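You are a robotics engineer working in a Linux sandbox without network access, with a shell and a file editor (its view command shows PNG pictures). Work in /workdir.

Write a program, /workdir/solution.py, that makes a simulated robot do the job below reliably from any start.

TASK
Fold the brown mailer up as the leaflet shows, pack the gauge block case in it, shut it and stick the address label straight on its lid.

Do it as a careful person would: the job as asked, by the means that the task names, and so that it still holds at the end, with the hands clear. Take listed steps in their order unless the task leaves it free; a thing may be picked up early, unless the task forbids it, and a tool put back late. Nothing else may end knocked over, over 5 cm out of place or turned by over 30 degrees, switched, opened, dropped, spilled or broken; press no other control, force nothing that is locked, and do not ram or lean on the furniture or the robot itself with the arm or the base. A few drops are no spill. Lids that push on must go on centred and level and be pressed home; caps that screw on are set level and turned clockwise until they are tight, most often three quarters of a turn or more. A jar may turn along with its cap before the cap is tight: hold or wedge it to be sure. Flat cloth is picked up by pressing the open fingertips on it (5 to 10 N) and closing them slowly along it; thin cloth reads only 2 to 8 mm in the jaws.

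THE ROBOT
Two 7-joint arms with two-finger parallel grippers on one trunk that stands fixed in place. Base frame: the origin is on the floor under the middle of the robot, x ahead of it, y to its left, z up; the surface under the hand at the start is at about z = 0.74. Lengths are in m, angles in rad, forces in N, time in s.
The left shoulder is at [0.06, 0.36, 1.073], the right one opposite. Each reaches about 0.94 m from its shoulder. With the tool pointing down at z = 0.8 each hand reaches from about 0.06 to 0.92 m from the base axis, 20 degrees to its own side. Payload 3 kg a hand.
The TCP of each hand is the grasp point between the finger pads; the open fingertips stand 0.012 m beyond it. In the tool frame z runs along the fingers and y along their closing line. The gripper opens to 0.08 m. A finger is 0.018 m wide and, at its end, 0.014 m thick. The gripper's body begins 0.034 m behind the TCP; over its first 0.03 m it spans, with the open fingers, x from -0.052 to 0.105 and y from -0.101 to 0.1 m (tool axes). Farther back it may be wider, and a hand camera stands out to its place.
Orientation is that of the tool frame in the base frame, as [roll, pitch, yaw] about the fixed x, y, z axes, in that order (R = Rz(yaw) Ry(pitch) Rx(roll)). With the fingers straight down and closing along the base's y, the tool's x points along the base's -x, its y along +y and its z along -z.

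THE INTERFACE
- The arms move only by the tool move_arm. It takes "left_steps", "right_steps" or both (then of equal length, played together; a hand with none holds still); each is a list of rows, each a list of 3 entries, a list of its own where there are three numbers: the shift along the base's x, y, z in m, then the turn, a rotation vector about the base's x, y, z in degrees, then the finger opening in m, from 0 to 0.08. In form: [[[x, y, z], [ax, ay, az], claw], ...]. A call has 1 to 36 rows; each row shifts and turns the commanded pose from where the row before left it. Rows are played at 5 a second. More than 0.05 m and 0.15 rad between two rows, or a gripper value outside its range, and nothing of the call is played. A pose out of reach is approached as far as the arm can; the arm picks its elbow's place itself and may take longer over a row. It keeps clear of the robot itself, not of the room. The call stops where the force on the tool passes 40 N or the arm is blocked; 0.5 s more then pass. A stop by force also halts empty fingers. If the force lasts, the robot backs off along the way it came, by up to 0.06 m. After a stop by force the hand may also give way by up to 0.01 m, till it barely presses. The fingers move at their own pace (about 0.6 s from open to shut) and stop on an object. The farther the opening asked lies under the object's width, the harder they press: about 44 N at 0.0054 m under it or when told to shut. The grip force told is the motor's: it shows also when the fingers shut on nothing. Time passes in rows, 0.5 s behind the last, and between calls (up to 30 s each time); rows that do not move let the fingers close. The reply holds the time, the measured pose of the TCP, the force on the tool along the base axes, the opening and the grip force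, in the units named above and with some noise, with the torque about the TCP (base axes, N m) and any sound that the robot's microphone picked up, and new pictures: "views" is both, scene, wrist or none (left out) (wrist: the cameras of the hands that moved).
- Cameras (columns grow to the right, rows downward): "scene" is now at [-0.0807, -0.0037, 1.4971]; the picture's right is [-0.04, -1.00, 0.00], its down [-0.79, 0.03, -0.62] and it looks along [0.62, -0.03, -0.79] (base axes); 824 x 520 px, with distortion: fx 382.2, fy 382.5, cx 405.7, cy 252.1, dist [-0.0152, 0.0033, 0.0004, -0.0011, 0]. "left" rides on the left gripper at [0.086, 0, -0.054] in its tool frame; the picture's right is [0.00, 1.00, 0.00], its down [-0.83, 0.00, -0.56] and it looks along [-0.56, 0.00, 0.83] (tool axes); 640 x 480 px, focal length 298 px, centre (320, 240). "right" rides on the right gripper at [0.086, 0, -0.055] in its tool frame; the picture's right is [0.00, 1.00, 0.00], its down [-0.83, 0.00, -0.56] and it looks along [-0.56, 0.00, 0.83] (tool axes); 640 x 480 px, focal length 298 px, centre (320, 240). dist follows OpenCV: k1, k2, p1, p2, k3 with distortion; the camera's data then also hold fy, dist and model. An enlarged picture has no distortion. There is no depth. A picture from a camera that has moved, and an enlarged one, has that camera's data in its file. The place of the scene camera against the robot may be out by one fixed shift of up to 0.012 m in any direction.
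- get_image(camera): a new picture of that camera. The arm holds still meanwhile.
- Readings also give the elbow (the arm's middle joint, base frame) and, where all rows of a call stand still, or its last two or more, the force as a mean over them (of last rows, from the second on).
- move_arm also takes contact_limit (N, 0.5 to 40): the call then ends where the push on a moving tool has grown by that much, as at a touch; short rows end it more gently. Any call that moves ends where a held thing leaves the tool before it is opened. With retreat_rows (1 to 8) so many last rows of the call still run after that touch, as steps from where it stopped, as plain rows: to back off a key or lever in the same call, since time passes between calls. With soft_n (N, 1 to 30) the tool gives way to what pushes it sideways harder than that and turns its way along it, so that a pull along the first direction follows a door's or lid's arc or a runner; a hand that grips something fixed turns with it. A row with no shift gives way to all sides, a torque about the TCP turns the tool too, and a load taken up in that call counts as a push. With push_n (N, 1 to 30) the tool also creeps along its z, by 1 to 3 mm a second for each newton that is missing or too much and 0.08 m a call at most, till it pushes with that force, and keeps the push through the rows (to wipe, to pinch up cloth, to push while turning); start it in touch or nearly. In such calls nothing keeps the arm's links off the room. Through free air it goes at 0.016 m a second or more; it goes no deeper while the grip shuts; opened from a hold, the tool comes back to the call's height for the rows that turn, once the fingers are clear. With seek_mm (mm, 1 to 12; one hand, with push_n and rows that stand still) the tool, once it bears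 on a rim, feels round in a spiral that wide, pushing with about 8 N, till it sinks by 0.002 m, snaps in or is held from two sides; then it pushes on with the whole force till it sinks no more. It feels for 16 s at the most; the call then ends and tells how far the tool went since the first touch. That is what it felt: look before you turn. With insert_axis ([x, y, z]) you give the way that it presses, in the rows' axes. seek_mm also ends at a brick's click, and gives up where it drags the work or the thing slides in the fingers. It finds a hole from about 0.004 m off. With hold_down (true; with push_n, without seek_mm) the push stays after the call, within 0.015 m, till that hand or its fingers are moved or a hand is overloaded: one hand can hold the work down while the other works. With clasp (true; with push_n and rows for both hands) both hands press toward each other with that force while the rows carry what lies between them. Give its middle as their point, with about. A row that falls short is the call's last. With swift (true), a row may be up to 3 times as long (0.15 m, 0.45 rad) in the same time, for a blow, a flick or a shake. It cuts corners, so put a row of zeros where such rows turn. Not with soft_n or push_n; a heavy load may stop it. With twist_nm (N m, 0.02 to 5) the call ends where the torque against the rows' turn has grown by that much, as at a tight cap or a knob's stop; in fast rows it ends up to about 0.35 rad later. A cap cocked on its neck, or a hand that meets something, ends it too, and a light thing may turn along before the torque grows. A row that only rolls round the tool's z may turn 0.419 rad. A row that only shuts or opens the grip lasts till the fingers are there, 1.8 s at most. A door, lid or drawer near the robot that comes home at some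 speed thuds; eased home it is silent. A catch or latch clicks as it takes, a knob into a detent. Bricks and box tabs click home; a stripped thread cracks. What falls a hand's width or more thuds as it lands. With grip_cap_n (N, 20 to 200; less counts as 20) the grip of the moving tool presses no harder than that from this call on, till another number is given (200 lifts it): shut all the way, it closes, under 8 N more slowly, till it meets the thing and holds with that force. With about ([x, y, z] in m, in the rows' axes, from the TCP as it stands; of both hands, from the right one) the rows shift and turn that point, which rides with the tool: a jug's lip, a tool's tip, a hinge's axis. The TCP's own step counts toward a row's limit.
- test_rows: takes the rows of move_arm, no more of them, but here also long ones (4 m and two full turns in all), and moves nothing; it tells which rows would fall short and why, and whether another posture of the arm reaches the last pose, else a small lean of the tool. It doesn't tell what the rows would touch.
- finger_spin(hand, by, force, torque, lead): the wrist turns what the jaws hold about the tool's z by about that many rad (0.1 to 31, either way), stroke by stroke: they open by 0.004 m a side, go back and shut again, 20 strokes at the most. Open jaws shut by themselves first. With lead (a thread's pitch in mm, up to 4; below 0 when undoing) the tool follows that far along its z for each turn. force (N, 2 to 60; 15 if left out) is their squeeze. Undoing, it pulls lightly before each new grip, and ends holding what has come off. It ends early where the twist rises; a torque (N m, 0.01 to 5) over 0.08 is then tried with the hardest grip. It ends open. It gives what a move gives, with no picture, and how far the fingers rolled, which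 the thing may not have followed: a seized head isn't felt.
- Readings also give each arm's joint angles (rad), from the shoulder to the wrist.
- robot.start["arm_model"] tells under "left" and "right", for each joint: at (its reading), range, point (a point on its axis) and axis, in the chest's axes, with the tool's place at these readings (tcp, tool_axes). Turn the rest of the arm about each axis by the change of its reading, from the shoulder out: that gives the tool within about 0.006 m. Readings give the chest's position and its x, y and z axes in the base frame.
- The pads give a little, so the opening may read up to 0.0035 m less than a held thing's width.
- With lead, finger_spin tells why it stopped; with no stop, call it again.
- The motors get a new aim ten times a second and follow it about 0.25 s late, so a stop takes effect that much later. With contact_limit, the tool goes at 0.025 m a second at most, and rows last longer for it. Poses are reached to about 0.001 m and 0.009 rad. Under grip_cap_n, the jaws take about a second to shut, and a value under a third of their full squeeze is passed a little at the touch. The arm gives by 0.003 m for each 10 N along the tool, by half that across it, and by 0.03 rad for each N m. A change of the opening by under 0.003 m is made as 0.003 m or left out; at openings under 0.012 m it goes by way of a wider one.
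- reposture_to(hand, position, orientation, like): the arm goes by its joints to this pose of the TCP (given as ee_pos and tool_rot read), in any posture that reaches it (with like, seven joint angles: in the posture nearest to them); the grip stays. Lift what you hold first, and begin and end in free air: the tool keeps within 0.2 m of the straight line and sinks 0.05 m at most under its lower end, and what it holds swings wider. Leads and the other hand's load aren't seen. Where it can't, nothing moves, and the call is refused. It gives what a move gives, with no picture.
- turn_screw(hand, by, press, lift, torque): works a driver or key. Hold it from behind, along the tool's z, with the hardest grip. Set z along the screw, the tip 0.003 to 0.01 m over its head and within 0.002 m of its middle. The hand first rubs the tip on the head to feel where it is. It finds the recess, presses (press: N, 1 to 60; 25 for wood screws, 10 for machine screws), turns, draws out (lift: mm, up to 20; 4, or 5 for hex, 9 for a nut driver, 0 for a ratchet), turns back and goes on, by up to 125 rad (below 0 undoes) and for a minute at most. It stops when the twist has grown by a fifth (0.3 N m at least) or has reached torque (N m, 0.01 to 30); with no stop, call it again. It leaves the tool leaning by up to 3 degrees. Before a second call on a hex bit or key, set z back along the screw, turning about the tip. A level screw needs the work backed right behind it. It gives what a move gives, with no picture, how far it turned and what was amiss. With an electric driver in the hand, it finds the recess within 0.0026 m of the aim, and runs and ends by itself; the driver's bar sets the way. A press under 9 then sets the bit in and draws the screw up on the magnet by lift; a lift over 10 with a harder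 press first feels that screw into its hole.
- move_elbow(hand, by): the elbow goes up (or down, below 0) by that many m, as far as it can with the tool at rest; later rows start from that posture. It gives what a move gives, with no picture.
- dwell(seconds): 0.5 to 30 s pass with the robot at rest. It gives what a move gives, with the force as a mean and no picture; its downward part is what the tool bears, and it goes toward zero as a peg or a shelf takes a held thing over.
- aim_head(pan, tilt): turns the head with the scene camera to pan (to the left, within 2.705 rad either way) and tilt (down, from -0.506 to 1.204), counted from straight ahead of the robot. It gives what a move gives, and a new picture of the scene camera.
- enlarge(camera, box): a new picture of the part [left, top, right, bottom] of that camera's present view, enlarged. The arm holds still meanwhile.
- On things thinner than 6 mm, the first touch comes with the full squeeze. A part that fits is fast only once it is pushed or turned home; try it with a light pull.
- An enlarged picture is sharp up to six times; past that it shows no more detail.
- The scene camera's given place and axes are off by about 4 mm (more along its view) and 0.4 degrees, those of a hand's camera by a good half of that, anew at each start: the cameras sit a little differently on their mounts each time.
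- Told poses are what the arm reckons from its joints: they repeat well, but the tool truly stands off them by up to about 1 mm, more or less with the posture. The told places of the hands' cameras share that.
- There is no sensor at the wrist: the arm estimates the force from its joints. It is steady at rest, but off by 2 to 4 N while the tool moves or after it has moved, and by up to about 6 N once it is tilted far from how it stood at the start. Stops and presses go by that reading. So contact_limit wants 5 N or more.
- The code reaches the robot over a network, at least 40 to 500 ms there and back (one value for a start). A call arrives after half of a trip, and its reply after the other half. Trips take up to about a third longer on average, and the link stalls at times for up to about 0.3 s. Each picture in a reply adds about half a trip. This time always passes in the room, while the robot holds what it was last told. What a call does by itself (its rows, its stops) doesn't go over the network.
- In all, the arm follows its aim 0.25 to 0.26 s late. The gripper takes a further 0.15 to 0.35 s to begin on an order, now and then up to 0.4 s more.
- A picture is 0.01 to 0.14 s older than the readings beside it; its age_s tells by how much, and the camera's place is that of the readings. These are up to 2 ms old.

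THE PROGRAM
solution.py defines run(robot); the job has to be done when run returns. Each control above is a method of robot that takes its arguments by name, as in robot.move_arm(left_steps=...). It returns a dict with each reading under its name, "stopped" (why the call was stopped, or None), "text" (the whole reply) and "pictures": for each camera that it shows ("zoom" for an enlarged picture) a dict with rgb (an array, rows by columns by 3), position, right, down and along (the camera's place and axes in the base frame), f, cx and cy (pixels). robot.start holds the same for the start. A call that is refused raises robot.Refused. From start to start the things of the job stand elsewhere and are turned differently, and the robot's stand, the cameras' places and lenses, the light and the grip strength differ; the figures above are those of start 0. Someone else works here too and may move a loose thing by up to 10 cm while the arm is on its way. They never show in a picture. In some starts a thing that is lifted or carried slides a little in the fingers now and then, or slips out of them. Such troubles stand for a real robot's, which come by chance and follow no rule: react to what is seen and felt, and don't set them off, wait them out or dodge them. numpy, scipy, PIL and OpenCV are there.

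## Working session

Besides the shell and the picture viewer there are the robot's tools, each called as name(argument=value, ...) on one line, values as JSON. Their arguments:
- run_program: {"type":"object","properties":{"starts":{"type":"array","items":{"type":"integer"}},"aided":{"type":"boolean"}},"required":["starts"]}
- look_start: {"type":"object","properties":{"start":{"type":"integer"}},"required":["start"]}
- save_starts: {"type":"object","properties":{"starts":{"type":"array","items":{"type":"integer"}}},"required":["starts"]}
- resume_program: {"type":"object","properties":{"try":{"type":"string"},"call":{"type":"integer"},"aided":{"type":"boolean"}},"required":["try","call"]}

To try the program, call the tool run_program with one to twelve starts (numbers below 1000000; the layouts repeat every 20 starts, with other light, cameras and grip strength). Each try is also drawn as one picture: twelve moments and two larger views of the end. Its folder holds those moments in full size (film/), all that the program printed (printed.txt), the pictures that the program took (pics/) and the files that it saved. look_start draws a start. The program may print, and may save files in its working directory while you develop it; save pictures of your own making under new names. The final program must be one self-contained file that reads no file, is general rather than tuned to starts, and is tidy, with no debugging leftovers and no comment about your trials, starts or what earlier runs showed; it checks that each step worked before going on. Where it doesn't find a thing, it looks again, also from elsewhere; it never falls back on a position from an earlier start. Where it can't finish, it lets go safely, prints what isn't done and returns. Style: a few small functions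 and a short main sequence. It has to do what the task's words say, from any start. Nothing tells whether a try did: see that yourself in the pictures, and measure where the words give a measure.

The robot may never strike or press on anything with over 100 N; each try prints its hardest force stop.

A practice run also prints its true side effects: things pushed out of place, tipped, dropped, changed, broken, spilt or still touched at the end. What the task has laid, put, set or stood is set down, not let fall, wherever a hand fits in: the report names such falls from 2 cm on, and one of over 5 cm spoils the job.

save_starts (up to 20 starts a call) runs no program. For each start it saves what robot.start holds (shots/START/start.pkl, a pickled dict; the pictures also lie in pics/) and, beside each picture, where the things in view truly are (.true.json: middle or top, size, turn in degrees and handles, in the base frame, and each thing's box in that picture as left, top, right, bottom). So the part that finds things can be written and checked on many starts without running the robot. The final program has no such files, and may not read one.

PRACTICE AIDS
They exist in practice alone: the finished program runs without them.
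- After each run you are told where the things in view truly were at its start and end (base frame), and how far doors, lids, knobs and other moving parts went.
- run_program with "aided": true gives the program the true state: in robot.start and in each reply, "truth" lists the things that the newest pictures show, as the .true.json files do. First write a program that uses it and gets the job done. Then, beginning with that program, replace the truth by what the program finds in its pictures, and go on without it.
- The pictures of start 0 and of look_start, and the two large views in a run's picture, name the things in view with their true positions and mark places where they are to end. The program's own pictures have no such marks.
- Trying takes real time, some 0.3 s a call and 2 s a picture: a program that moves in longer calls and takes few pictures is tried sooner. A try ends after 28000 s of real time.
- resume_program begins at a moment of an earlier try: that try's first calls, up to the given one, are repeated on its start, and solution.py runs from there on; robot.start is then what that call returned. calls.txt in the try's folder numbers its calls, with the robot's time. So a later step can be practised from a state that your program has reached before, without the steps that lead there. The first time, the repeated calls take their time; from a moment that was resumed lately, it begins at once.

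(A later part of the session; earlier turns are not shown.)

```bash
cd /workdir; cat src/60_pack.py src/70_main.py; cat dev/overlay.py; cat dev/mk.sh dev/log.sh dev/bad.sh
```

```text
# ---------------------------------------------------------------- packing and labelling

CASE_GRIP = tip_at((35, 0, 1), tool(0, 0, 20.5))
LABEL_SPOT = np.array([19, 0, 0])
SLANTED = Rotation.from_euler("xyz", (34.6, -17.1, -11.5), degrees=True)


def carrying(middle, R=Rotation.identity(), opening=0):
    """The hand with the gripped case's middle at this point."""
    return Pose(np.array(middle) + R.apply(CASE_GRIP.p), R * CASE_GRIP.R, opening)


INTO_TRAY = [carrying(spot, SLANTED) for spot in ((0, -62, 110), (0, -10, 90), (0, 3, 60), (0, 4, 45))]


def case_grip(job, case):
    """The right hand's best way from gripping the case by one end to the front of the tray, and its merit."""
    goal, options = np.r_[job.box.point([0, -130, 0])[:2], (job.box.yaw + 290) % 360 - 290], []
    for half_turn in (0, 180):
        first = np.r_[case.origin[:2], (case.yaw + half_turn + 290) % 360 - 290]
        way = [Frame(*place).pose(carrying((0, 0, 112))) for place in np.linspace(first, goal, 6)]
        options.append((job.hands[RIGHT], [Frame(*first).pose(carrying((0, 0, 12), opening=80)), *way]))
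    return handiest(options, job.room.clearance(job.loose()[1:] + [job.box.point(s) for s in job.mailer().slabs if s[..., 2].max() < 60]))


def free_case(job):
    """Drags the case by its top to where there is room to grip it."""
    clearance, picks = job.room.clearance(job.loose()[1:] + list(map(job.box.point, job.mailer().slabs))), []
    for way, swing in grid(np.arange(0, 360, 45), [-30, 0, 30]):
        places = job.case.place + np.outer(sweep(0, 1, 0.25), [*80 * heading(way)[:2], swing])
        room = min(clearance(underside([CASE]), places[2:]).min(), job.room.behind_edge(places[-1]) - 70)
        if room > 10:
            paths = [[Frame(*place).pose(tip_at((0, 0, 24), tool(camera), opening)) for place in places]
                     for camera, opening in ((90, 80), (270, 80), (0, 24), (180, 24))]
            hand, path, merit = handiest([(job.hands[RIGHT], path) for path in paths], clearance)
            picks.append((min(merit, room / 40, 0.6) + min(case_grip(job, Frame(*places[-1]))[2], 0.8) / 2, merit, path))
    _, merit, path = max(picks, key=lambda pick: pick[0], default=(0, 0, None))
    if merit < 0.3:
        raise Trouble("there is no room to shift the case")
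    hand.prepare(Frame(), path)
    hand.descend(path[0].backed(60))
    job.recognise(GAUGE_CASE, job.case, hand)
    hand.press(path[0], 11)
    hand.go(*[pose.moved(z=hand.here.p[2] - pose.p[2]) for pose in path[1:]], step=5)
    hand.rise()


def grip_slide(view, hand):
    """How far the case has slid along itself in the fingers; Trouble if it hangs too far off to be packed."""
    pose = hand.measured()

    def predict(slide):
        case = turn("y", slide[2]).apply(CASE.reshape(-1, 3) - [35, 0, 12]) + [35 + slide[0], 0, slide[1]]
        return [[view.project(pose.p + (pose.R * CASE_GRIP.R.inv()).apply(case - CASE_GRIP.p).reshape(-1, 2, 3))]]

    slide, share = match([view], predict, [0, 0, 0], [6, 3, 5], (30, 14, 6), GAUGE_CASE.contrast)
    if share < 0.35 or np.abs(slide / [14, 8, 13]).max() > 1:
        raise Trouble("the case has slid in the fingers")
    return slide[0]


def take_case(job):
    """Gets the right hand round the case; gives the way from there to the front of the tray."""
    for _ in range(4):
        job.case = job.locate(GAUGE_CASE)
        hand, path, merit = case_grip(job, job.case)
        if merit > 0.5:
            break
        free_case(job)
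    else:
        raise Trouble("there is no room to grip the case")
    hand.prepare(Frame(), path + [job.box.pose(pose) for pose in INTO_TRAY])
    hand.descend(path[0].backed(60))
    job.recognise(GAUGE_CASE, job.case, hand)
    hand.reach(path[0])
    return path


def pack_case(job):
    """Lowers the case slantwise, so that the hand fits in beside the lid, and lets go once it is on the floor."""
    left, right = job.hands.values()
    picking = hand_parts([job.label.pose(on_label(y, 75, 46, LEFT)) for y in (-60, -28)])
    make_room(job, [(right, [carrying((0, -130, 112)), *INTO_TRAY]),
                    (left, [behind_lid(0, 5).backed(60), *map(behind_lid, sweep(0, 97, 20))]),
                    (right, [before_tuck(2, 66, 5).backed(60), before_tuck(2, 110), before_tuck(65, 119)])],
              [job.case.point(block(330, 220, 0, 200)), *[part for part in picking if part[:, 2].min() < 65]])
    path = take_case(job)
    right.jaws(0, 3)
    if not 45 < right.measured().opening < 56:
        raise Trouble("the case is not between the fingers")
    try:
        right.go(path[1], step=15)
        grip_slide(job.view(right.name), right)
        right.go(*path[2:], job.box.pose(INTO_TRAY[0]), step=20)
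        view = job.view(right.name)
        job.confirm(view)
        along = grip_slide(view, right)
        inward = [job.box.pose(pose.moved(x=-along / 2)) for pose in INTO_TRAY]
        right.go(inward[1], step=20)
        right.go(inward[2], step=5)
        right.go(inward[3], step=2)
    except Trouble:
        put_back(job, path)
        raise
    right.jaws(58, 4)
    right.go(inward[1].opened(58), job.box.pose(carrying((0, -100, 160), SLANTED, 58)), step=10)


def put_back(job, path):
    """Sets the case down where it came from, if the right hand still has it."""
    hand = job.hands[RIGHT]
    if 45 < hand.measured().opening < 56:
        way = [*map(job.box.pose, INTO_TRAY[1::-1]), *path[:0:-1]]
        nearest = np.argmin([np.linalg.norm(pose.p - hand.aim.p) for pose in way])
        hand.go(*[pose.moved(z=25) for pose in way[nearest:]], step=20)
        hand.go(path[0].opened(0).moved(z=30), step=10)
        hand.go(path[0].opened(0).moved(z=1), step=3, contact_limit=15)


def case_packed(job):
    with suppress(Trouble):
        case = find_near(GAUGE_CASE, [job.zoom(job.box.point([0, 0, 30]), 120)], job.box.place)
        return np.all(np.abs(job.box.local(case.point(CASE))[..., :2]) < [86, 58])
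    return False


def on_label(y, z, pitch, camera_side, opening=0, edge=0):
    """The fingertips (or a spot edge mm above them) over the label's middle line, pointing along it and down by pitch."""
    return tip_at((0, y, z), tool(mirror(camera_side, 0), 270, 90 - pitch), opening, (0, -camera_side * edge))


def taking(side, pitch):
    """From high above to the label's free end, and up again with it."""
    way = ((-58, 115, 30), (-58, 83, 30), (-28, 75, 30), (-28, 90, 0), (-34, 135, 0))
    return [on_label(20, 252, 46, side, 30), *[on_label(y, z, pitch, side, w) for y, z, w in way], on_label(20, 252, 46, side)]


def laying(side):
    """The ways to roll the label onto the lid, to bring the upper finger down on it, and to peel the lower one off."""
    lower = ((-11, 135, 48), (-11, 106, 48), (-11, 99, 48), (-18, 84, 48), (-22, 73, 48), (-23, 66, 48), (-19.5, 68, 62), (-16, 69, 75))
    return ([on_label(*spot, side) for spot in lower],
            [on_label(-16 - 0.41 * w, 69, 75 + 0.68 * w, side, w, -w / 2) for w in sweep(4, 44, 4)],
            [on_label(22, LID_TOP - 5.5, 105, side, w, w / 2 + FINGER_THICKNESS) for w in sweep(44, 80, 4)])


def label_spot(job):
    return Frame(*job.box.point(LABEL_SPOT)[:2], job.box.yaw)


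def label_grip(job):
    """The handiest hand for taking and laying the label, the side of its camera and its pitch at the feeder."""
    clearance, picks = job.room.clearance([]), []
    for hand, side, pitch in product(job.hands.values(), HANDS, (46, 54)):
        merit = min(handiness(hand, list(map(frame.pose, path)), clearance)
                    for frame, path in ((job.label, taking(side, pitch)), (label_spot(job), sum(laying(side), []))))
        picks.append((min(merit, 0.7) - pitch / 80, hand, side, pitch))
    return max(picks, key=lambda pick: pick[0])[1:]


def take_label(job, hand, take):
    """Pinches the label's free end and peels the rest off the feeder."""
    hand.prepare(job.label, take)
    hand.go(take[1])
    job.recognise(WAITING_LABEL, job.label, hand)
    hand.go(take[2], step=15)
    hand.go(take[3], step=5)
    hand.jaws(12, 3)
    hand.jaws(0, 3)
    hand.laden = True
    hand.go(*take[4:6], step=4)
    hand.go(take[6], step=20)


def lay_label(job, hand, side):
    """Lays the label's far end on the lid and lowers the rest; one finger then holds it down while the other peels off."""
    other, (lower, spread, peel) = job.hands[-hand.side], laying(side)
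    other.park()
    hand.prepare(label_spot(job), [*lower, peel[-1]])
    job.watch(other)
    hand.go(lower[0], step=15)
    job.confirm(job.view(other.name))
    hand.go(lower[1], step=15)
    hand.go(*lower[2:], step=3)
    hand.laden = False
    hand.go(*spread, spread[-1], yielding=True)
    hand.go(peel[0], step=1.5, yielding=True)
    hand.go(*peel, peel[-1], peel[-1].moved(y=-2, z=12), yielding=True)


def stick_label(job):
    if not any(hand.laden for hand in job.hands.values()):
        job.label = job.locate(WAITING_LABEL)
        hand, side, pitch = label_grip(job)
        take_label(job, hand, taking(side, pitch))
        job.lay_label = partial(lay_label, job, hand, side)
    job.lay_label()


def label_on_lid(job):
    """Where the label lies on the lid; None if it is not there."""
    with suppress(Trouble):
        return find_near(STUCK_LABEL, [job.zoom(job.box.point([0, 0, LID_TOP]), 110)], label_spot(job).place)


def label_straight(job):
    label = label_on_lid(job)
    return label and abs(label.yaw - job.box.yaw) < 6 and np.all(np.abs(job.box.local(label.point(LABEL))[..., :2]) < [80, 56])


def press_label(job):
    hand, middle = job.hands[RIGHT], job.box.local((label_on_lid(job) or label_spot(job)).origin)
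    dabs = [tip_at((x, y, LID_TOP - 4 - 0.05 * (52.5 - y)), tool(0)) for x, y in middle[:2] + grid([-19, 0, 19], [27, 9, -9, -27])]
    job.prepare({hand: dabs})
    hand.descend(dabs[0].moved(z=16))
    hand.go(*[dab.moved(z=z) for dab in dabs for z in (15, 9, 4, 0, 0, 0, 15)], step=15)


# ---------------------------------------------------------------- the job

Step = namedtuple("Step", "words action folds slack check", defaults=({}, 0, lambda job: True))
STEPS = [
    Step("raise the front wall", raise_front, {"front": 46}, 20),
    Step("crease the front wall", crease_front, {"front": 89, "left front ear": -22, "right front ear": -22}, 12),
    Step("raise the back wall", crack_back, {"floor": 0, "back": 19}, 6),
    Step("crease the back wall", crease_back, {"floor": 0, "back": 88, "left back ear": -15, "right back ear": -15}, 12),
    *[Step(f"fold the {HANDS[side]} {name} ear", partial(fold_ear, side=side, end=end), {f"{HANDS[side]} {name} ear": 89}, 15)
      for side in (RIGHT, LEFT) for name, end in (("back", 1), ("front", -1))],
    *[Step(f"roll the {name} wall", partial(roll_side, side=side), {f"{name} wall": 90, f"{name} rim": 85, f"{name} liner": 95}, 10)
      for side, name in HANDS.items()],
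    *[Step(f"fold the {HANDS[side]} wing", partial(fold_wing, side=side), {f"{HANDS[side]} wing": 92}, 10) for side in (RIGHT, LEFT)],
    Step("pack the case", pack_case, check=case_packed),
    Step("fold the tuck flap", fold_tuck, {"lid": 0, "tuck": 63}, 12),
    Step("shut the lid", shut_lid, {"lid": 90, "tuck": 88}, 6),
    Step("stick the label on", stick_label, check=label_on_lid),
    Step("press the label down", press_label, {"lid": 90}, 6, label_straight),
]


def withdraw(job):
    """Lets go of the card and takes the hands away, the one that was at work first."""
    for hand in sorted(job.hands.values(), key=lambda hand: hand is not job.link.mover) * 2:
        with suppress(Trouble):
            if hand.aim.p[2] < HOVER - 5:
                hand.go(hand.here.moved(z=3), step=2, yielding=True)
                hand.jaws(0 if hand.laden else max(hand.aim.opening, 60), 3, yielding=True, grip_cap_n=200)
                hand.go(hand.here.backed(50), step=10, yielding=True)
            hand.park()


def attempt(job, step):
    """Does a step and looks whether it worked; if not, does it again."""
    job.shunned.clear()
    for _ in range(5):
        try:
            step.action(job)
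        except Trouble as trouble:
            print(f"Trying to {step.words}: {trouble}")
            if isinstance(trouble, OutOfReach):
                job.shunned.append(job.box.place)
            withdraw(job)
        job.look(step.folds)
        if all(job.folds[name] > angle - step.slack for name, angle in step.folds.items() if angle > 0) and step.check(job):
            return
    raise Trouble(f"every try to {step.words} failed")


def get_ready(job):
    for pan, tilt in ((0, 0.88), (0.12, 0.82), (-0.12, 0.82), (0, 0.94)):
        with suppress(Trouble):
            return job.survey(pan, tilt)
    raise Trouble("the mailer, the case and the label are not all to be seen")


def run(robot):
    job, remaining = Job(robot), list(STEPS)
    try:
        get_ready(job)
        while remaining:
            attempt(job, remaining[0])
            remaining.pop(0)
        print("The mailer is folded, packed, shut and labelled.")
    except Trouble as trouble:
        print(f"Stopping, because {trouble}. Not done: {', '.join(step.words for step in remaining)}.")
    withdraw(job)

# ======== development overlay
import builtins, pickle, base64, traceback
np.set_printoptions(precision=1,suppress=True,linewidth=220)
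_LOG=open('log.txt','w')
def log(*a):
    _LOG.write(' '.join(f'{x:.2f}' if isinstance(x,float) else str(x) for x in a)+'\n'); _LOG.flush()
def print(*a): log("PRINT",*[str(x)[:110] for x in a])
NAMES={'front':'front wall','back':'back wall','lid':'lid','tuck':'tuck flap'}
for _n in('left','right'):
    NAMES.update({f'{_n} back ear':f'{_n} back ear',f'{_n} front ear':f'{_n} front ear',f'{_n} wall':f'{_n} outer wall',f'{_n} rim':f'{_n} wall top',f'{_n} liner':f'{_n} inner wall',f'{_n} wing':f'{_n} lid wing'})
def short(n): return ''.join(w[0] for w in NAMES[n].split()).upper()
TRUTH={}; DEV=dict(use_truth=False,n=0,verbose=False,save=True,fresh=set())
def tframe(name):
    t=TRUTH[name]; return np.array([t['centre'][0]*1e3,t['centre'][1]*1e3,t['yaw']])
def tfolds(): return {k:TRUTH['brown mailer '+v]['now'] for k,v in NAMES.items() if 'brown mailer '+v in TRUTH}
def fstr(f,keys=None): return ' '.join(f'{short(k)}={f[k]:.0f}' for k in (keys or NAMES) if k in f and (keys or abs(f[k])>1.5))
def place(F): return np.r_[F.origin[:2],F.yaw]
def dpl(a,b,m=360): d=a-b; d[2]=(d[2]+m/2)%m-m/2; return d
def note(st):
    DEV['fresh']={t['name'] for t in st.get('truth') or []}
    for t in st.get('truth') or []:
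        if sum(u['name']==t['name'] for u in st['truth'])>1 or t['name']=='setting ring': continue
        o=TRUTH.get(t['name'])
        if o and 'centre' in t and not t['name'].startswith('brown mailer') and np.linalg.norm(np.subtract(o['centre'],t['centre']))>.004 and t['name'] not in DEV.get('held',()):
            log(f"@{st['clock']} MOVED",t['name'],o['centre'],o.get('yaw'),'->',t['centre'],t.get('yaw'),t.get('tilt'),st['left_ee_pos'],st['right_ee_pos'])
        if o and t['name']=='brown mailer' and np.linalg.norm(np.subtract(o['centre'],t['centre']))>.008 and min(st[h+'_ee_pos'][2] for h in('left','right'))>.81:
            log(f"@{st['clock']} BOX JUMP",o['centre'],o['yaw'],'->',t['centre'],t['yaw'],st['left_ee_pos'],st['right_ee_pos'])
        TRUTH[t['name']]=t
_call=Link.call
def call(self,control,**a):
    st=_call(self,control,**a); note(st)
    for l in st.get('text','').split('\n'):
        if l and not l.startswith(('clock','left_','right_','chest','head','left joints','right joints','stopped: None','taken','stops so far','truth')) and 'times; it has' not in l: log(f"@{st['clock']} >>",l.replace('approached as far as the arm can','').replace('; the commanded pose is now the measured one','').replace('the force on the tool passed its limit','force').split('(the readings')[0][:130])
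    if control=='move_arm':
        for h in self.hands.values():
            f=np.linalg.norm(h.reading('contact_force'))
            if f>DEV.get('fmax',(0,))[0]: DEV['fmax']=(round(float(f)),h.name,f"@{st['clock']}")
        if DEV['verbose']: log(f"  @{st['clock']}",*[x for h in self.hands.values() if h.name+'_steps' in a for x in(h.name[0],h.frame.local(h.measured().p),'f',h.force(),'w',round(h.measured().opening,1))],fstr(tfolds(),DEV.get('show')),tframe('brown mailer') if TRUTH else '')
    return st
Link.call=call
_postures=Hand.postures
def postures(self,*a):
    q,e=_postures(self,*a); DEV['ease']=e[0]; return q,e
Hand.postures=postures
_site=better_site
def better_site(job,*a):
    r=_site(job,*a)
    if r is not None and DEV.get('sites'): log('   site',DEV.get('step'),job.box.place,'->',r,*DEV.pop('merits',()))
    return r
_prepare=Hand.prepare
def prepare(self,frame,path,out=0):
    try: _prepare(self,frame,path,out)
    finally:
        if DEV.get('ease',1)<0.3: log('   ease',DEV.get('step'),self.name,float(DEV['ease']),len(path))
Hand.prepare=prepare
_feel=Hand.feel_table
def feel(self,pose):
    r=_feel(self,pose)
    if abs(r-0.3)>0.8: log('   table',self.name,float(r),self.force())
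    return r
Hand.feel_table=feel
def save_views(job,views,tag,**more):
    if not DEV['save']: return
    DEV['n']+=1
    pickle.dump(dict(tag=tag,views=[(v.camera,{**v.picture,'rgb':cv2.imencode('.png',v.picture['rgb'])[1]},cv2.imencode('.png',np.uint8(v.hidden))[1]) for v in views],errors=job.errors,box=place(job.box),folds=dict(job.folds),truth=dict(TRUTH),tfolds=tfolds(),fresh=DEV['fresh'],clock=job.link.state['clock'],**more),open(f"look{DEV['n']:02d}.pkl",'wb'))
def save_state(job):
    pickle.dump(dict(errors=job.errors,folds=job.folds,frames={k:place(getattr(job,k)) for k in('box','case','label')},room=(job.room.edge,job.room.slant,cv2.imencode('.png',np.uint8(job.room.heights/10))[1].tobytes()),openings={s:h.aim.opening for s,h in job.hands.items()}),open(f"state_{job.link.state['clock']}.pkl",'wb'))
def resume(robot):
    DEV['which'],blob=STATES[min(STATES,key=lambda t:abs(t-robot.start['clock']))]
    d=pickle.loads(base64.b64decode(blob)); robot.start.setdefault('arm_model',d['arm_model']); job=Job(robot); note(robot.start)
    job.errors.update(d['errors']); job.folds=d['folds']
    for k,v in d['frames'].items(): setattr(job,k,Frame(*v))
    job.room=Room.__new__(Room); job.room.edge,job.room.slant=d['room'][:2]; job.room.heights=10.*cv2.imdecode(np.frombuffer(d['room'][2],np.uint8),0)
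    for h in job.hands.values():
        h.frame=job.box
        if h.aim.opening<6: h.aim=h.aim.opened(0)
    job.scene=job.view('scene'); return job
def snap(job,tag,centre=(0,0,40),r=130,hands=()):
    save_views(job,[job.zoom(job.box.point(centre),r),*[job.view(h) for h in hands]],tag,hands=hands_of(job))
def step(words): return next(s for s in STEPS if words in s.words)
_cal=Job.calibrate
def calibrate(self,views):
    save_views(self,[self.scene,*views],'calibrate'); _cal(self,views)
    log('calibrated',*[np.round(e,2).tolist() for e in self.errors.values()],'box err',dpl(place(self.box),tframe('brown mailer')) if TRUTH else '')
Job.calibrate=calibrate
_views=Job.views
def views(self):
    v=_views(self); DEV['views']=v; return v
Job.views=views
_look=Job.look
_fit=fit_mailer
def fit_mailer(views,place,folds,expected):
    r=_fit(views,place,folds,expected); DEV['share']=float(r[2])
    if r[2]<.55:
        log('   low share',*r[::2],fstr(r[1]))
        if TRUTH and DEV['use_truth'] and TRUTH['brown mailer']['centre'][2]<.76: return tframe('brown mailer'),{**r[1],**tfolds()},1
    return r
def look(self,changed={}):
    before=dict(self.folds); b0=place(self.box); DEV['views']=None
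    try: r=_look(self,changed)
    finally:
        if DEV['views']: save_views(self,DEV['views'],DEV.get('step',''),changed=dict(changed),before=before,box0=b0)
    keys=[k for k in changed if k in NAMES]
    if TRUTH:
        tf=tfolds(); e=dpl(place(self.box),tframe('brown mailer')); bad=[k for k in tf if abs(self.folds[k]-tf[k])>7 and 'rim' not in k and 'liner' not in k]
        msg=f"@{self.link.state['clock']} {DEV.get('step','')}: {fstr(tf,keys) if keys else 'moved'}",'err',e,*[f'{short(k)}{tf[k]:.0f}{self.folds[k]-tf[k]:+.0f}' for k in bad],*([DEV['share']] if DEV['share']<.7 else []),'F',DEV.pop('fmax',(0,))[0]
        if keys or bad or np.abs(e).max()>2.5 or 'label' in msg[0] or 'case' in msg[0]: log(*msg)
        if DEV['use_truth'] and (bad or np.abs(e).max()>4): log('   OVERRIDE'); self.box=Frame(*tframe('brown mailer')); self.folds.update(tf)
    else: log(f"@{self.link.state['clock']} {DEV.get('step','')}:",place(self.box),fstr(self.folds,keys) if keys else 'moved',DEV['share'],'F',DEV.pop('fmax',(0,))[0])
    save_state(self); return r
Job.look=look
_locate=Job.locate
def locate(self,thing):
    F=_locate(self,thing); log('located',thing.name,place(F),'err',dpl(place(F),tframe(thing.name),180) if thing.name in TRUTH else ''); return F
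Job.locate=locate
_handiest=handiest
def handiest(options,clearance):
    r=_handiest(options,clearance)
    if DEV.get('step','')[:4] in('stic',) and r[2]<.4: log('   handiest',r[0].name,[i for i,o in enumerate(options) if o[1] is r[1]],float(r[2]))
    return r
_cage=cage
def cage(job,frames):
    r=_cage(job,frames); return r
def steps(job,todo):
    for s in todo:
        DEV['step']=s.words.replace('the ',''); DEV['held']={'pack':['gauge block case'],'stic':['address label']}.get(s.words[:4],[])
        try:
            attempt(job,s)
        except Trouble as e: log('GAVE UP',s.words,e); return 1
        except Exception: log(f"@{job.link.state['clock']} FAILED",DEV['step'],fstr(tfolds()),traceback.format_exc(-3)); return 1
_withdraw=withdraw
def withdraw(job):
    log('   at',*[f'{f.name}:{f.lineno}' for f in traceback.extract_tb(__import__('sys').exc_info()[2])[1:-2]],fstr(tfolds()),tframe('brown mailer') if TRUTH else '',*[x for h in job.hands.values() for x in (job.box.local(h.measured().p),h.force())]); _withdraw(job)
def hands_of(job): return {h.name:(h.measured().p,h.measured().R.as_rotvec(),h.measured().opening) for h in job.hands.values()}
def inhand(job,tag,hand):
    t=TRUTH.get('address label'); m=hand.measured()
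    if t: log('   ',tag,hand.name,m.R.inv().apply(to_mm(t['centre'])-m.p),t.get('yaw'),round(hand.frame.yaw),t.get('tilt'),'w',m.opening)
_recognise=Job.recognise
def recognise(self,thing,frame,hand):
    _view=Job.view; V=[]; Job.view=lambda s,c:(V.append(_view(s,c)),V[-1])[1]
    try: _recognise(self,thing,frame,hand)
    finally: Job.view=_view; save_views(self,V,'recognise '+thing.name,frame=frame.place)
Job.recognise=recognise
_lol=label_on_lid
def label_on_lid(job):
    _zoom=Job.zoom; V=[]; Job.zoom=lambda s,*a:(V.append(_zoom(s,*a)),V[-1])[1]
    try: F=_lol(job)
    finally: Job.zoom=_zoom
    save_views(job,V,'label on lid')
    log('   label on lid',F and (job.box.local(F.origin)[:2],round(F.yaw-job.box.yaw,1))); END(job); return F
_free=free_case
def free_case(job):
    _free(job); log('   dragged')
_confirm=Job.confirm
def confirm(self,view):
    save_views(self,[view],'confirm '+DEV.get('step',''),hands=hands_of(self))
    for h in self.hands.values():
        if h.laden: inhand(self,'label',h)
    m=outline_match(view,map(self.box.point,self.shape().values()))
    if m<.7: log('   confirm',DEV.get('step'),float(m))
    _confirm(self,view)
Job.confirm=confirm
_slide=grip_slide
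def grip_slide(view,hand):
    job=DEV['job']; save_views(job,[view],'slide',hands=hands_of(job)); t=TRUTH.get('gauge block case'); m=hand.measured()
    try: r=_slide(view,hand)
    except Trouble: r=None; raise
    finally: log('   slide',r,'true',t and (m.R*CASE_GRIP.R.inv()).inv().apply(to_mm(t['centre'])-m.p)+CASE_GRIP.p,t and t['tilt'])
    return r
_follow=Job.follow
def follow(self,folds):
    b=self.box; _view=Job.view; V=[]
    Job.view=lambda s,c:(V.append(_view(s,c)),V[-1])[1]
    try: _follow(self,folds)
    finally: Job.view=_view
    save_views(self,V,'follow',box0=b.place,changed=folds)
    log('   follow',b.local(self.box.origin)[:2],self.box.yaw-b.yaw,'true',*([b.local(np.r_[tframe('brown mailer')[:2],0])[:2],dpl(tframe('brown mailer'),b.place)[2],fstr(tfolds(),['lid','tuck'])] if TRUTH else []))
Job.follow=follow
_init=Job.__init__
def init(self,robot): _init(self,robot); DEV['job']=self; note(robot.start)
Job.__init__=init
def END(job):
    if not TRUTH: return
    B=Frame(*tframe('brown mailer'))
    log('END',*[x for n in('address label','gauge block case') for x in (n[:5],B.local(to_mm(TRUTH[n]['centre'])),dpl(tframe(n),B.place,180)[2],TRUTH[n].get('tilt'))],fstr(tfolds(),['lid','tuck','front','back']))
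#!/bin/bash
# mk.sh [run:start call]...: solution.py = sources + overlay + stdin; embeds the states saved at or before those calls (picked by clock in resume)
cd /workdir; { cat src/*.py dev/overlay.py; echo "STATES={}"; while [ -n "$1" ]; do python3 dev/state.py $1 $2; shift; shift; done; cat -; } > solution.py; python3 -m py_compile solution.py
#!/bin/bash
cd /workdir; d=${2:-$(ls -dt runs/* | head -1)}; date +%T; python3 - $d ${1:-220} <<'P'
import sys,re,glob
d=sys.argv[1]; C=[(int(l.split()[0]),float(l.split()[1])) for l in open(d+'/calls.txt') if l[0].isdigit()]
for l in open(glob.glob(d+'/**/log.txt',recursive=True)[0]):
    l=re.sub(r'@([\d.]+)',lambda m:'#%d'%min(C,key=lambda c:abs(c[1]-float(m[1])))[0],l.rstrip())
    print(re.sub(r' +',' ',l)[:int(sys.argv[2])])
P
#!/bin/bash
# bad.sh run width starts...: only the unusual lines
r=$1; w=$2; shift; shift; for s in "$@"; do echo == $s; dev/log.sh 400 runs/${r}_start$s | tail -n +2 | grep -v "^calib\|^located\|^ *\^\|^ *~\|^ File\|^$" | grep -v -E "^#[0-9]+ (raise|crease|fold (right|left) (back|front)).*err \[[^]]*\] F [0-9]+$" | sed 's/Trying to //; s/\.\([] ]\)/\1/g' | cut -c1-$w; done
```

```bash
cd /workdir; cp -r src dev/src_087; cat dev/ed.py; cat dev/f3.py; echo; cat dev/fake.py; nproc; ls shots | head -30 | tr '\n' ' '
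```

```text
def sub(f,a,b,n=1):
    f='/workdir/'+f; s=open(f).read(); assert a in s,(f,a); open(f,'w').write(s.replace(a,b) if n==0 else s.replace(a,b,n))
def cut(f,a,b,new):
    f='/workdir/'+f; s=open(f).read(); i=s.index(a); j=s.index(b,i) if b else len(s); open(f,'w').write(s[:i]+new+s[j:])
exec(open('/workdir/dev/fake.py').read().split("if __name__")[0]); DEV['sites']=0
Job.recognise=lambda *a:0
_cg=case_grip; depth=[0]
def case_grip(job,case):
    r=_cg(job,case)
    if case is job.case:
        cl=job.room.clearance(job.loose()[1:] + [job.box.point(s) for s in job.mailer().slabs if s[..., 2].max() < 60])
        builtins.print('   grip',case.place.round(),'cam',round(np.degrees(np.arctan2(*r[1][0].R.apply([1,0,0])[1::-1]))),'merit %.2f ease %.2f'%(r[2],DEV['ease']),'gaps',[int(cl(underside(hand_parts([p])),[0,0,0])) for p in r[1][:4]])
    return r
for n in map(int,sys.argv[1:]):
    job=setup(n)
    for s in STEPS[:12]: job.folds.update(s.folds)
    job.box=Frame(job.room.edge+170,-20,-90); DEV['step']='pack case'; builtins.print('==',n,job.room.edge)
    try: pack_case(job)
    except Trouble as e: builtins.print(e)
    builtins.print('   box',job.box.place)

"""Kinematic stand-in for the robot, to catch programming errors and check sites offline."""
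import sys,os,pickle,time; sys.path.insert(0,'/workdir/dev'); os.chdir('/tmp')
from layouts import truth
import glob
for f in sorted(glob.glob('/workdir/src/*.py')): exec(open(f).read().replace('    return places[best] if','    DEV["merits"]=np.round([now,merits[best]],2).tolist()\n    if merits[best]<.5: log("   tight",DEV["step"],*DEV["merits"])\n    return places[best] if'))
exec(open('/workdir/dev/overlay.py').read()); log=builtins.print; DEV['save']=False; DEV['sites']=1
class Fake:
    class Refused(Exception): pass
    def __init__(s,n): s.start=pickle.load(open(f'/workdir/shots/{n}/start.pkl','rb')); s.st=dict(s.start,text='',clock=0); s.rows=0
    def move_arm(s,**a):
        for h in('left','right'):
            for d,r,w in a.get(h+'_steps',[]):
                assert np.linalg.norm(d)<.05 and np.linalg.norm(np.radians(r))<.15 and 0<=w<=.08,(d,r,w)
                s.st[h+'_ee_pos']=np.add(s.st[h+'_ee_pos'],d); s.st[h+'_tool_rot']=(Rotation.from_rotvec(r,degrees=True)*Rotation.from_euler('xyz',s.st[h+'_tool_rot'])).as_euler('xyz')
                s.st[h+'_gripper_width']=max(w,.05 if DEV.get('step')=='pack case' and h=='right' else .002); s.rows+=1
        return s.st
    def reposture_to(s,hand,position,orientation,like): s.st.update({hand+'_ee_pos':position,hand+'_tool_rot':orientation,hand+'_joint angles':like}); return s.st
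    def dwell(s,seconds): return s.st
Hand.press=lambda self,pose,*a:self.descend(pose)
Job.look=lambda self,changed={}:(self.folds.update(changed),self.stand_back())
Job.follow=lambda *a:0; label_on_lid=lambda j:None; grip_slide=lambda *a:0; Job.recognise=lambda *a:0; find_near=lambda t,v,p,r=0:Frame(*p); STEPS[:]=[s._replace(check=lambda j:True) for s in STEPS]; Job.extra=lambda *a:0; Job.view=lambda *a:0; Job.confirm=lambda *a:0
Hand.feel_table=lambda s,p:(s.descend(p),0)[1]
Job.locate=lambda self,thing:self.case if thing is GAUGE_CASE else self.label
_fc=free_case
def free_case(job):
    P=[]; _p=Hand.prepare; Hand.prepare=lambda s,f,path,out=0:(P.extend(path),_p(s,f,path)); t=time.time(); _fc(job); Hand.prepare=_p
    d=P[-1].p-P[0].p; a=(P[-1].R*P[0].R.inv()).as_rotvec(degrees=True)[2]; log('   drag',d,round(a),'w',P[0].opening,'ease %.2f'%DEV['ease'],'cpu %.0f'%(time.time()-t)); job.case=Frame(*job.case.origin[:2]+d[:2],job.case.yaw+a)
def setup(n):
    T=truth(n); job=Job(Fake(n)); fr=lambda k:np.array([T[k]['centre'][0]*1e3,T[k]['centre'][1]*1e3,T[k]['yaw']])
    job.box,job.case,job.label=[Frame(*fr(k)) for k in('brown mailer','gauge block case','address label')]
    V=[View(c,job.link.state['pictures'][c],job.errors) for c in job.errors]; _cal(job,V)
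    job.room=Room(V[0],[*map(job.box.point,job.mailer().slabs),*job.loose()]); return job
if __name__=='__main__':
    for n in map(int,sys.argv[1:]):
        t0=time.time(); job=setup(n); print('=====',n,'edge',job.room.edge,place(job.box))
        steps(job,STEPS)
        log('rows',job.link.robot.rows,'cpu',time.time()-t0)
2
0 1 10 11 12 13 14 15 16 17 18 19 2 3 4 5 6 7 8 9 
```

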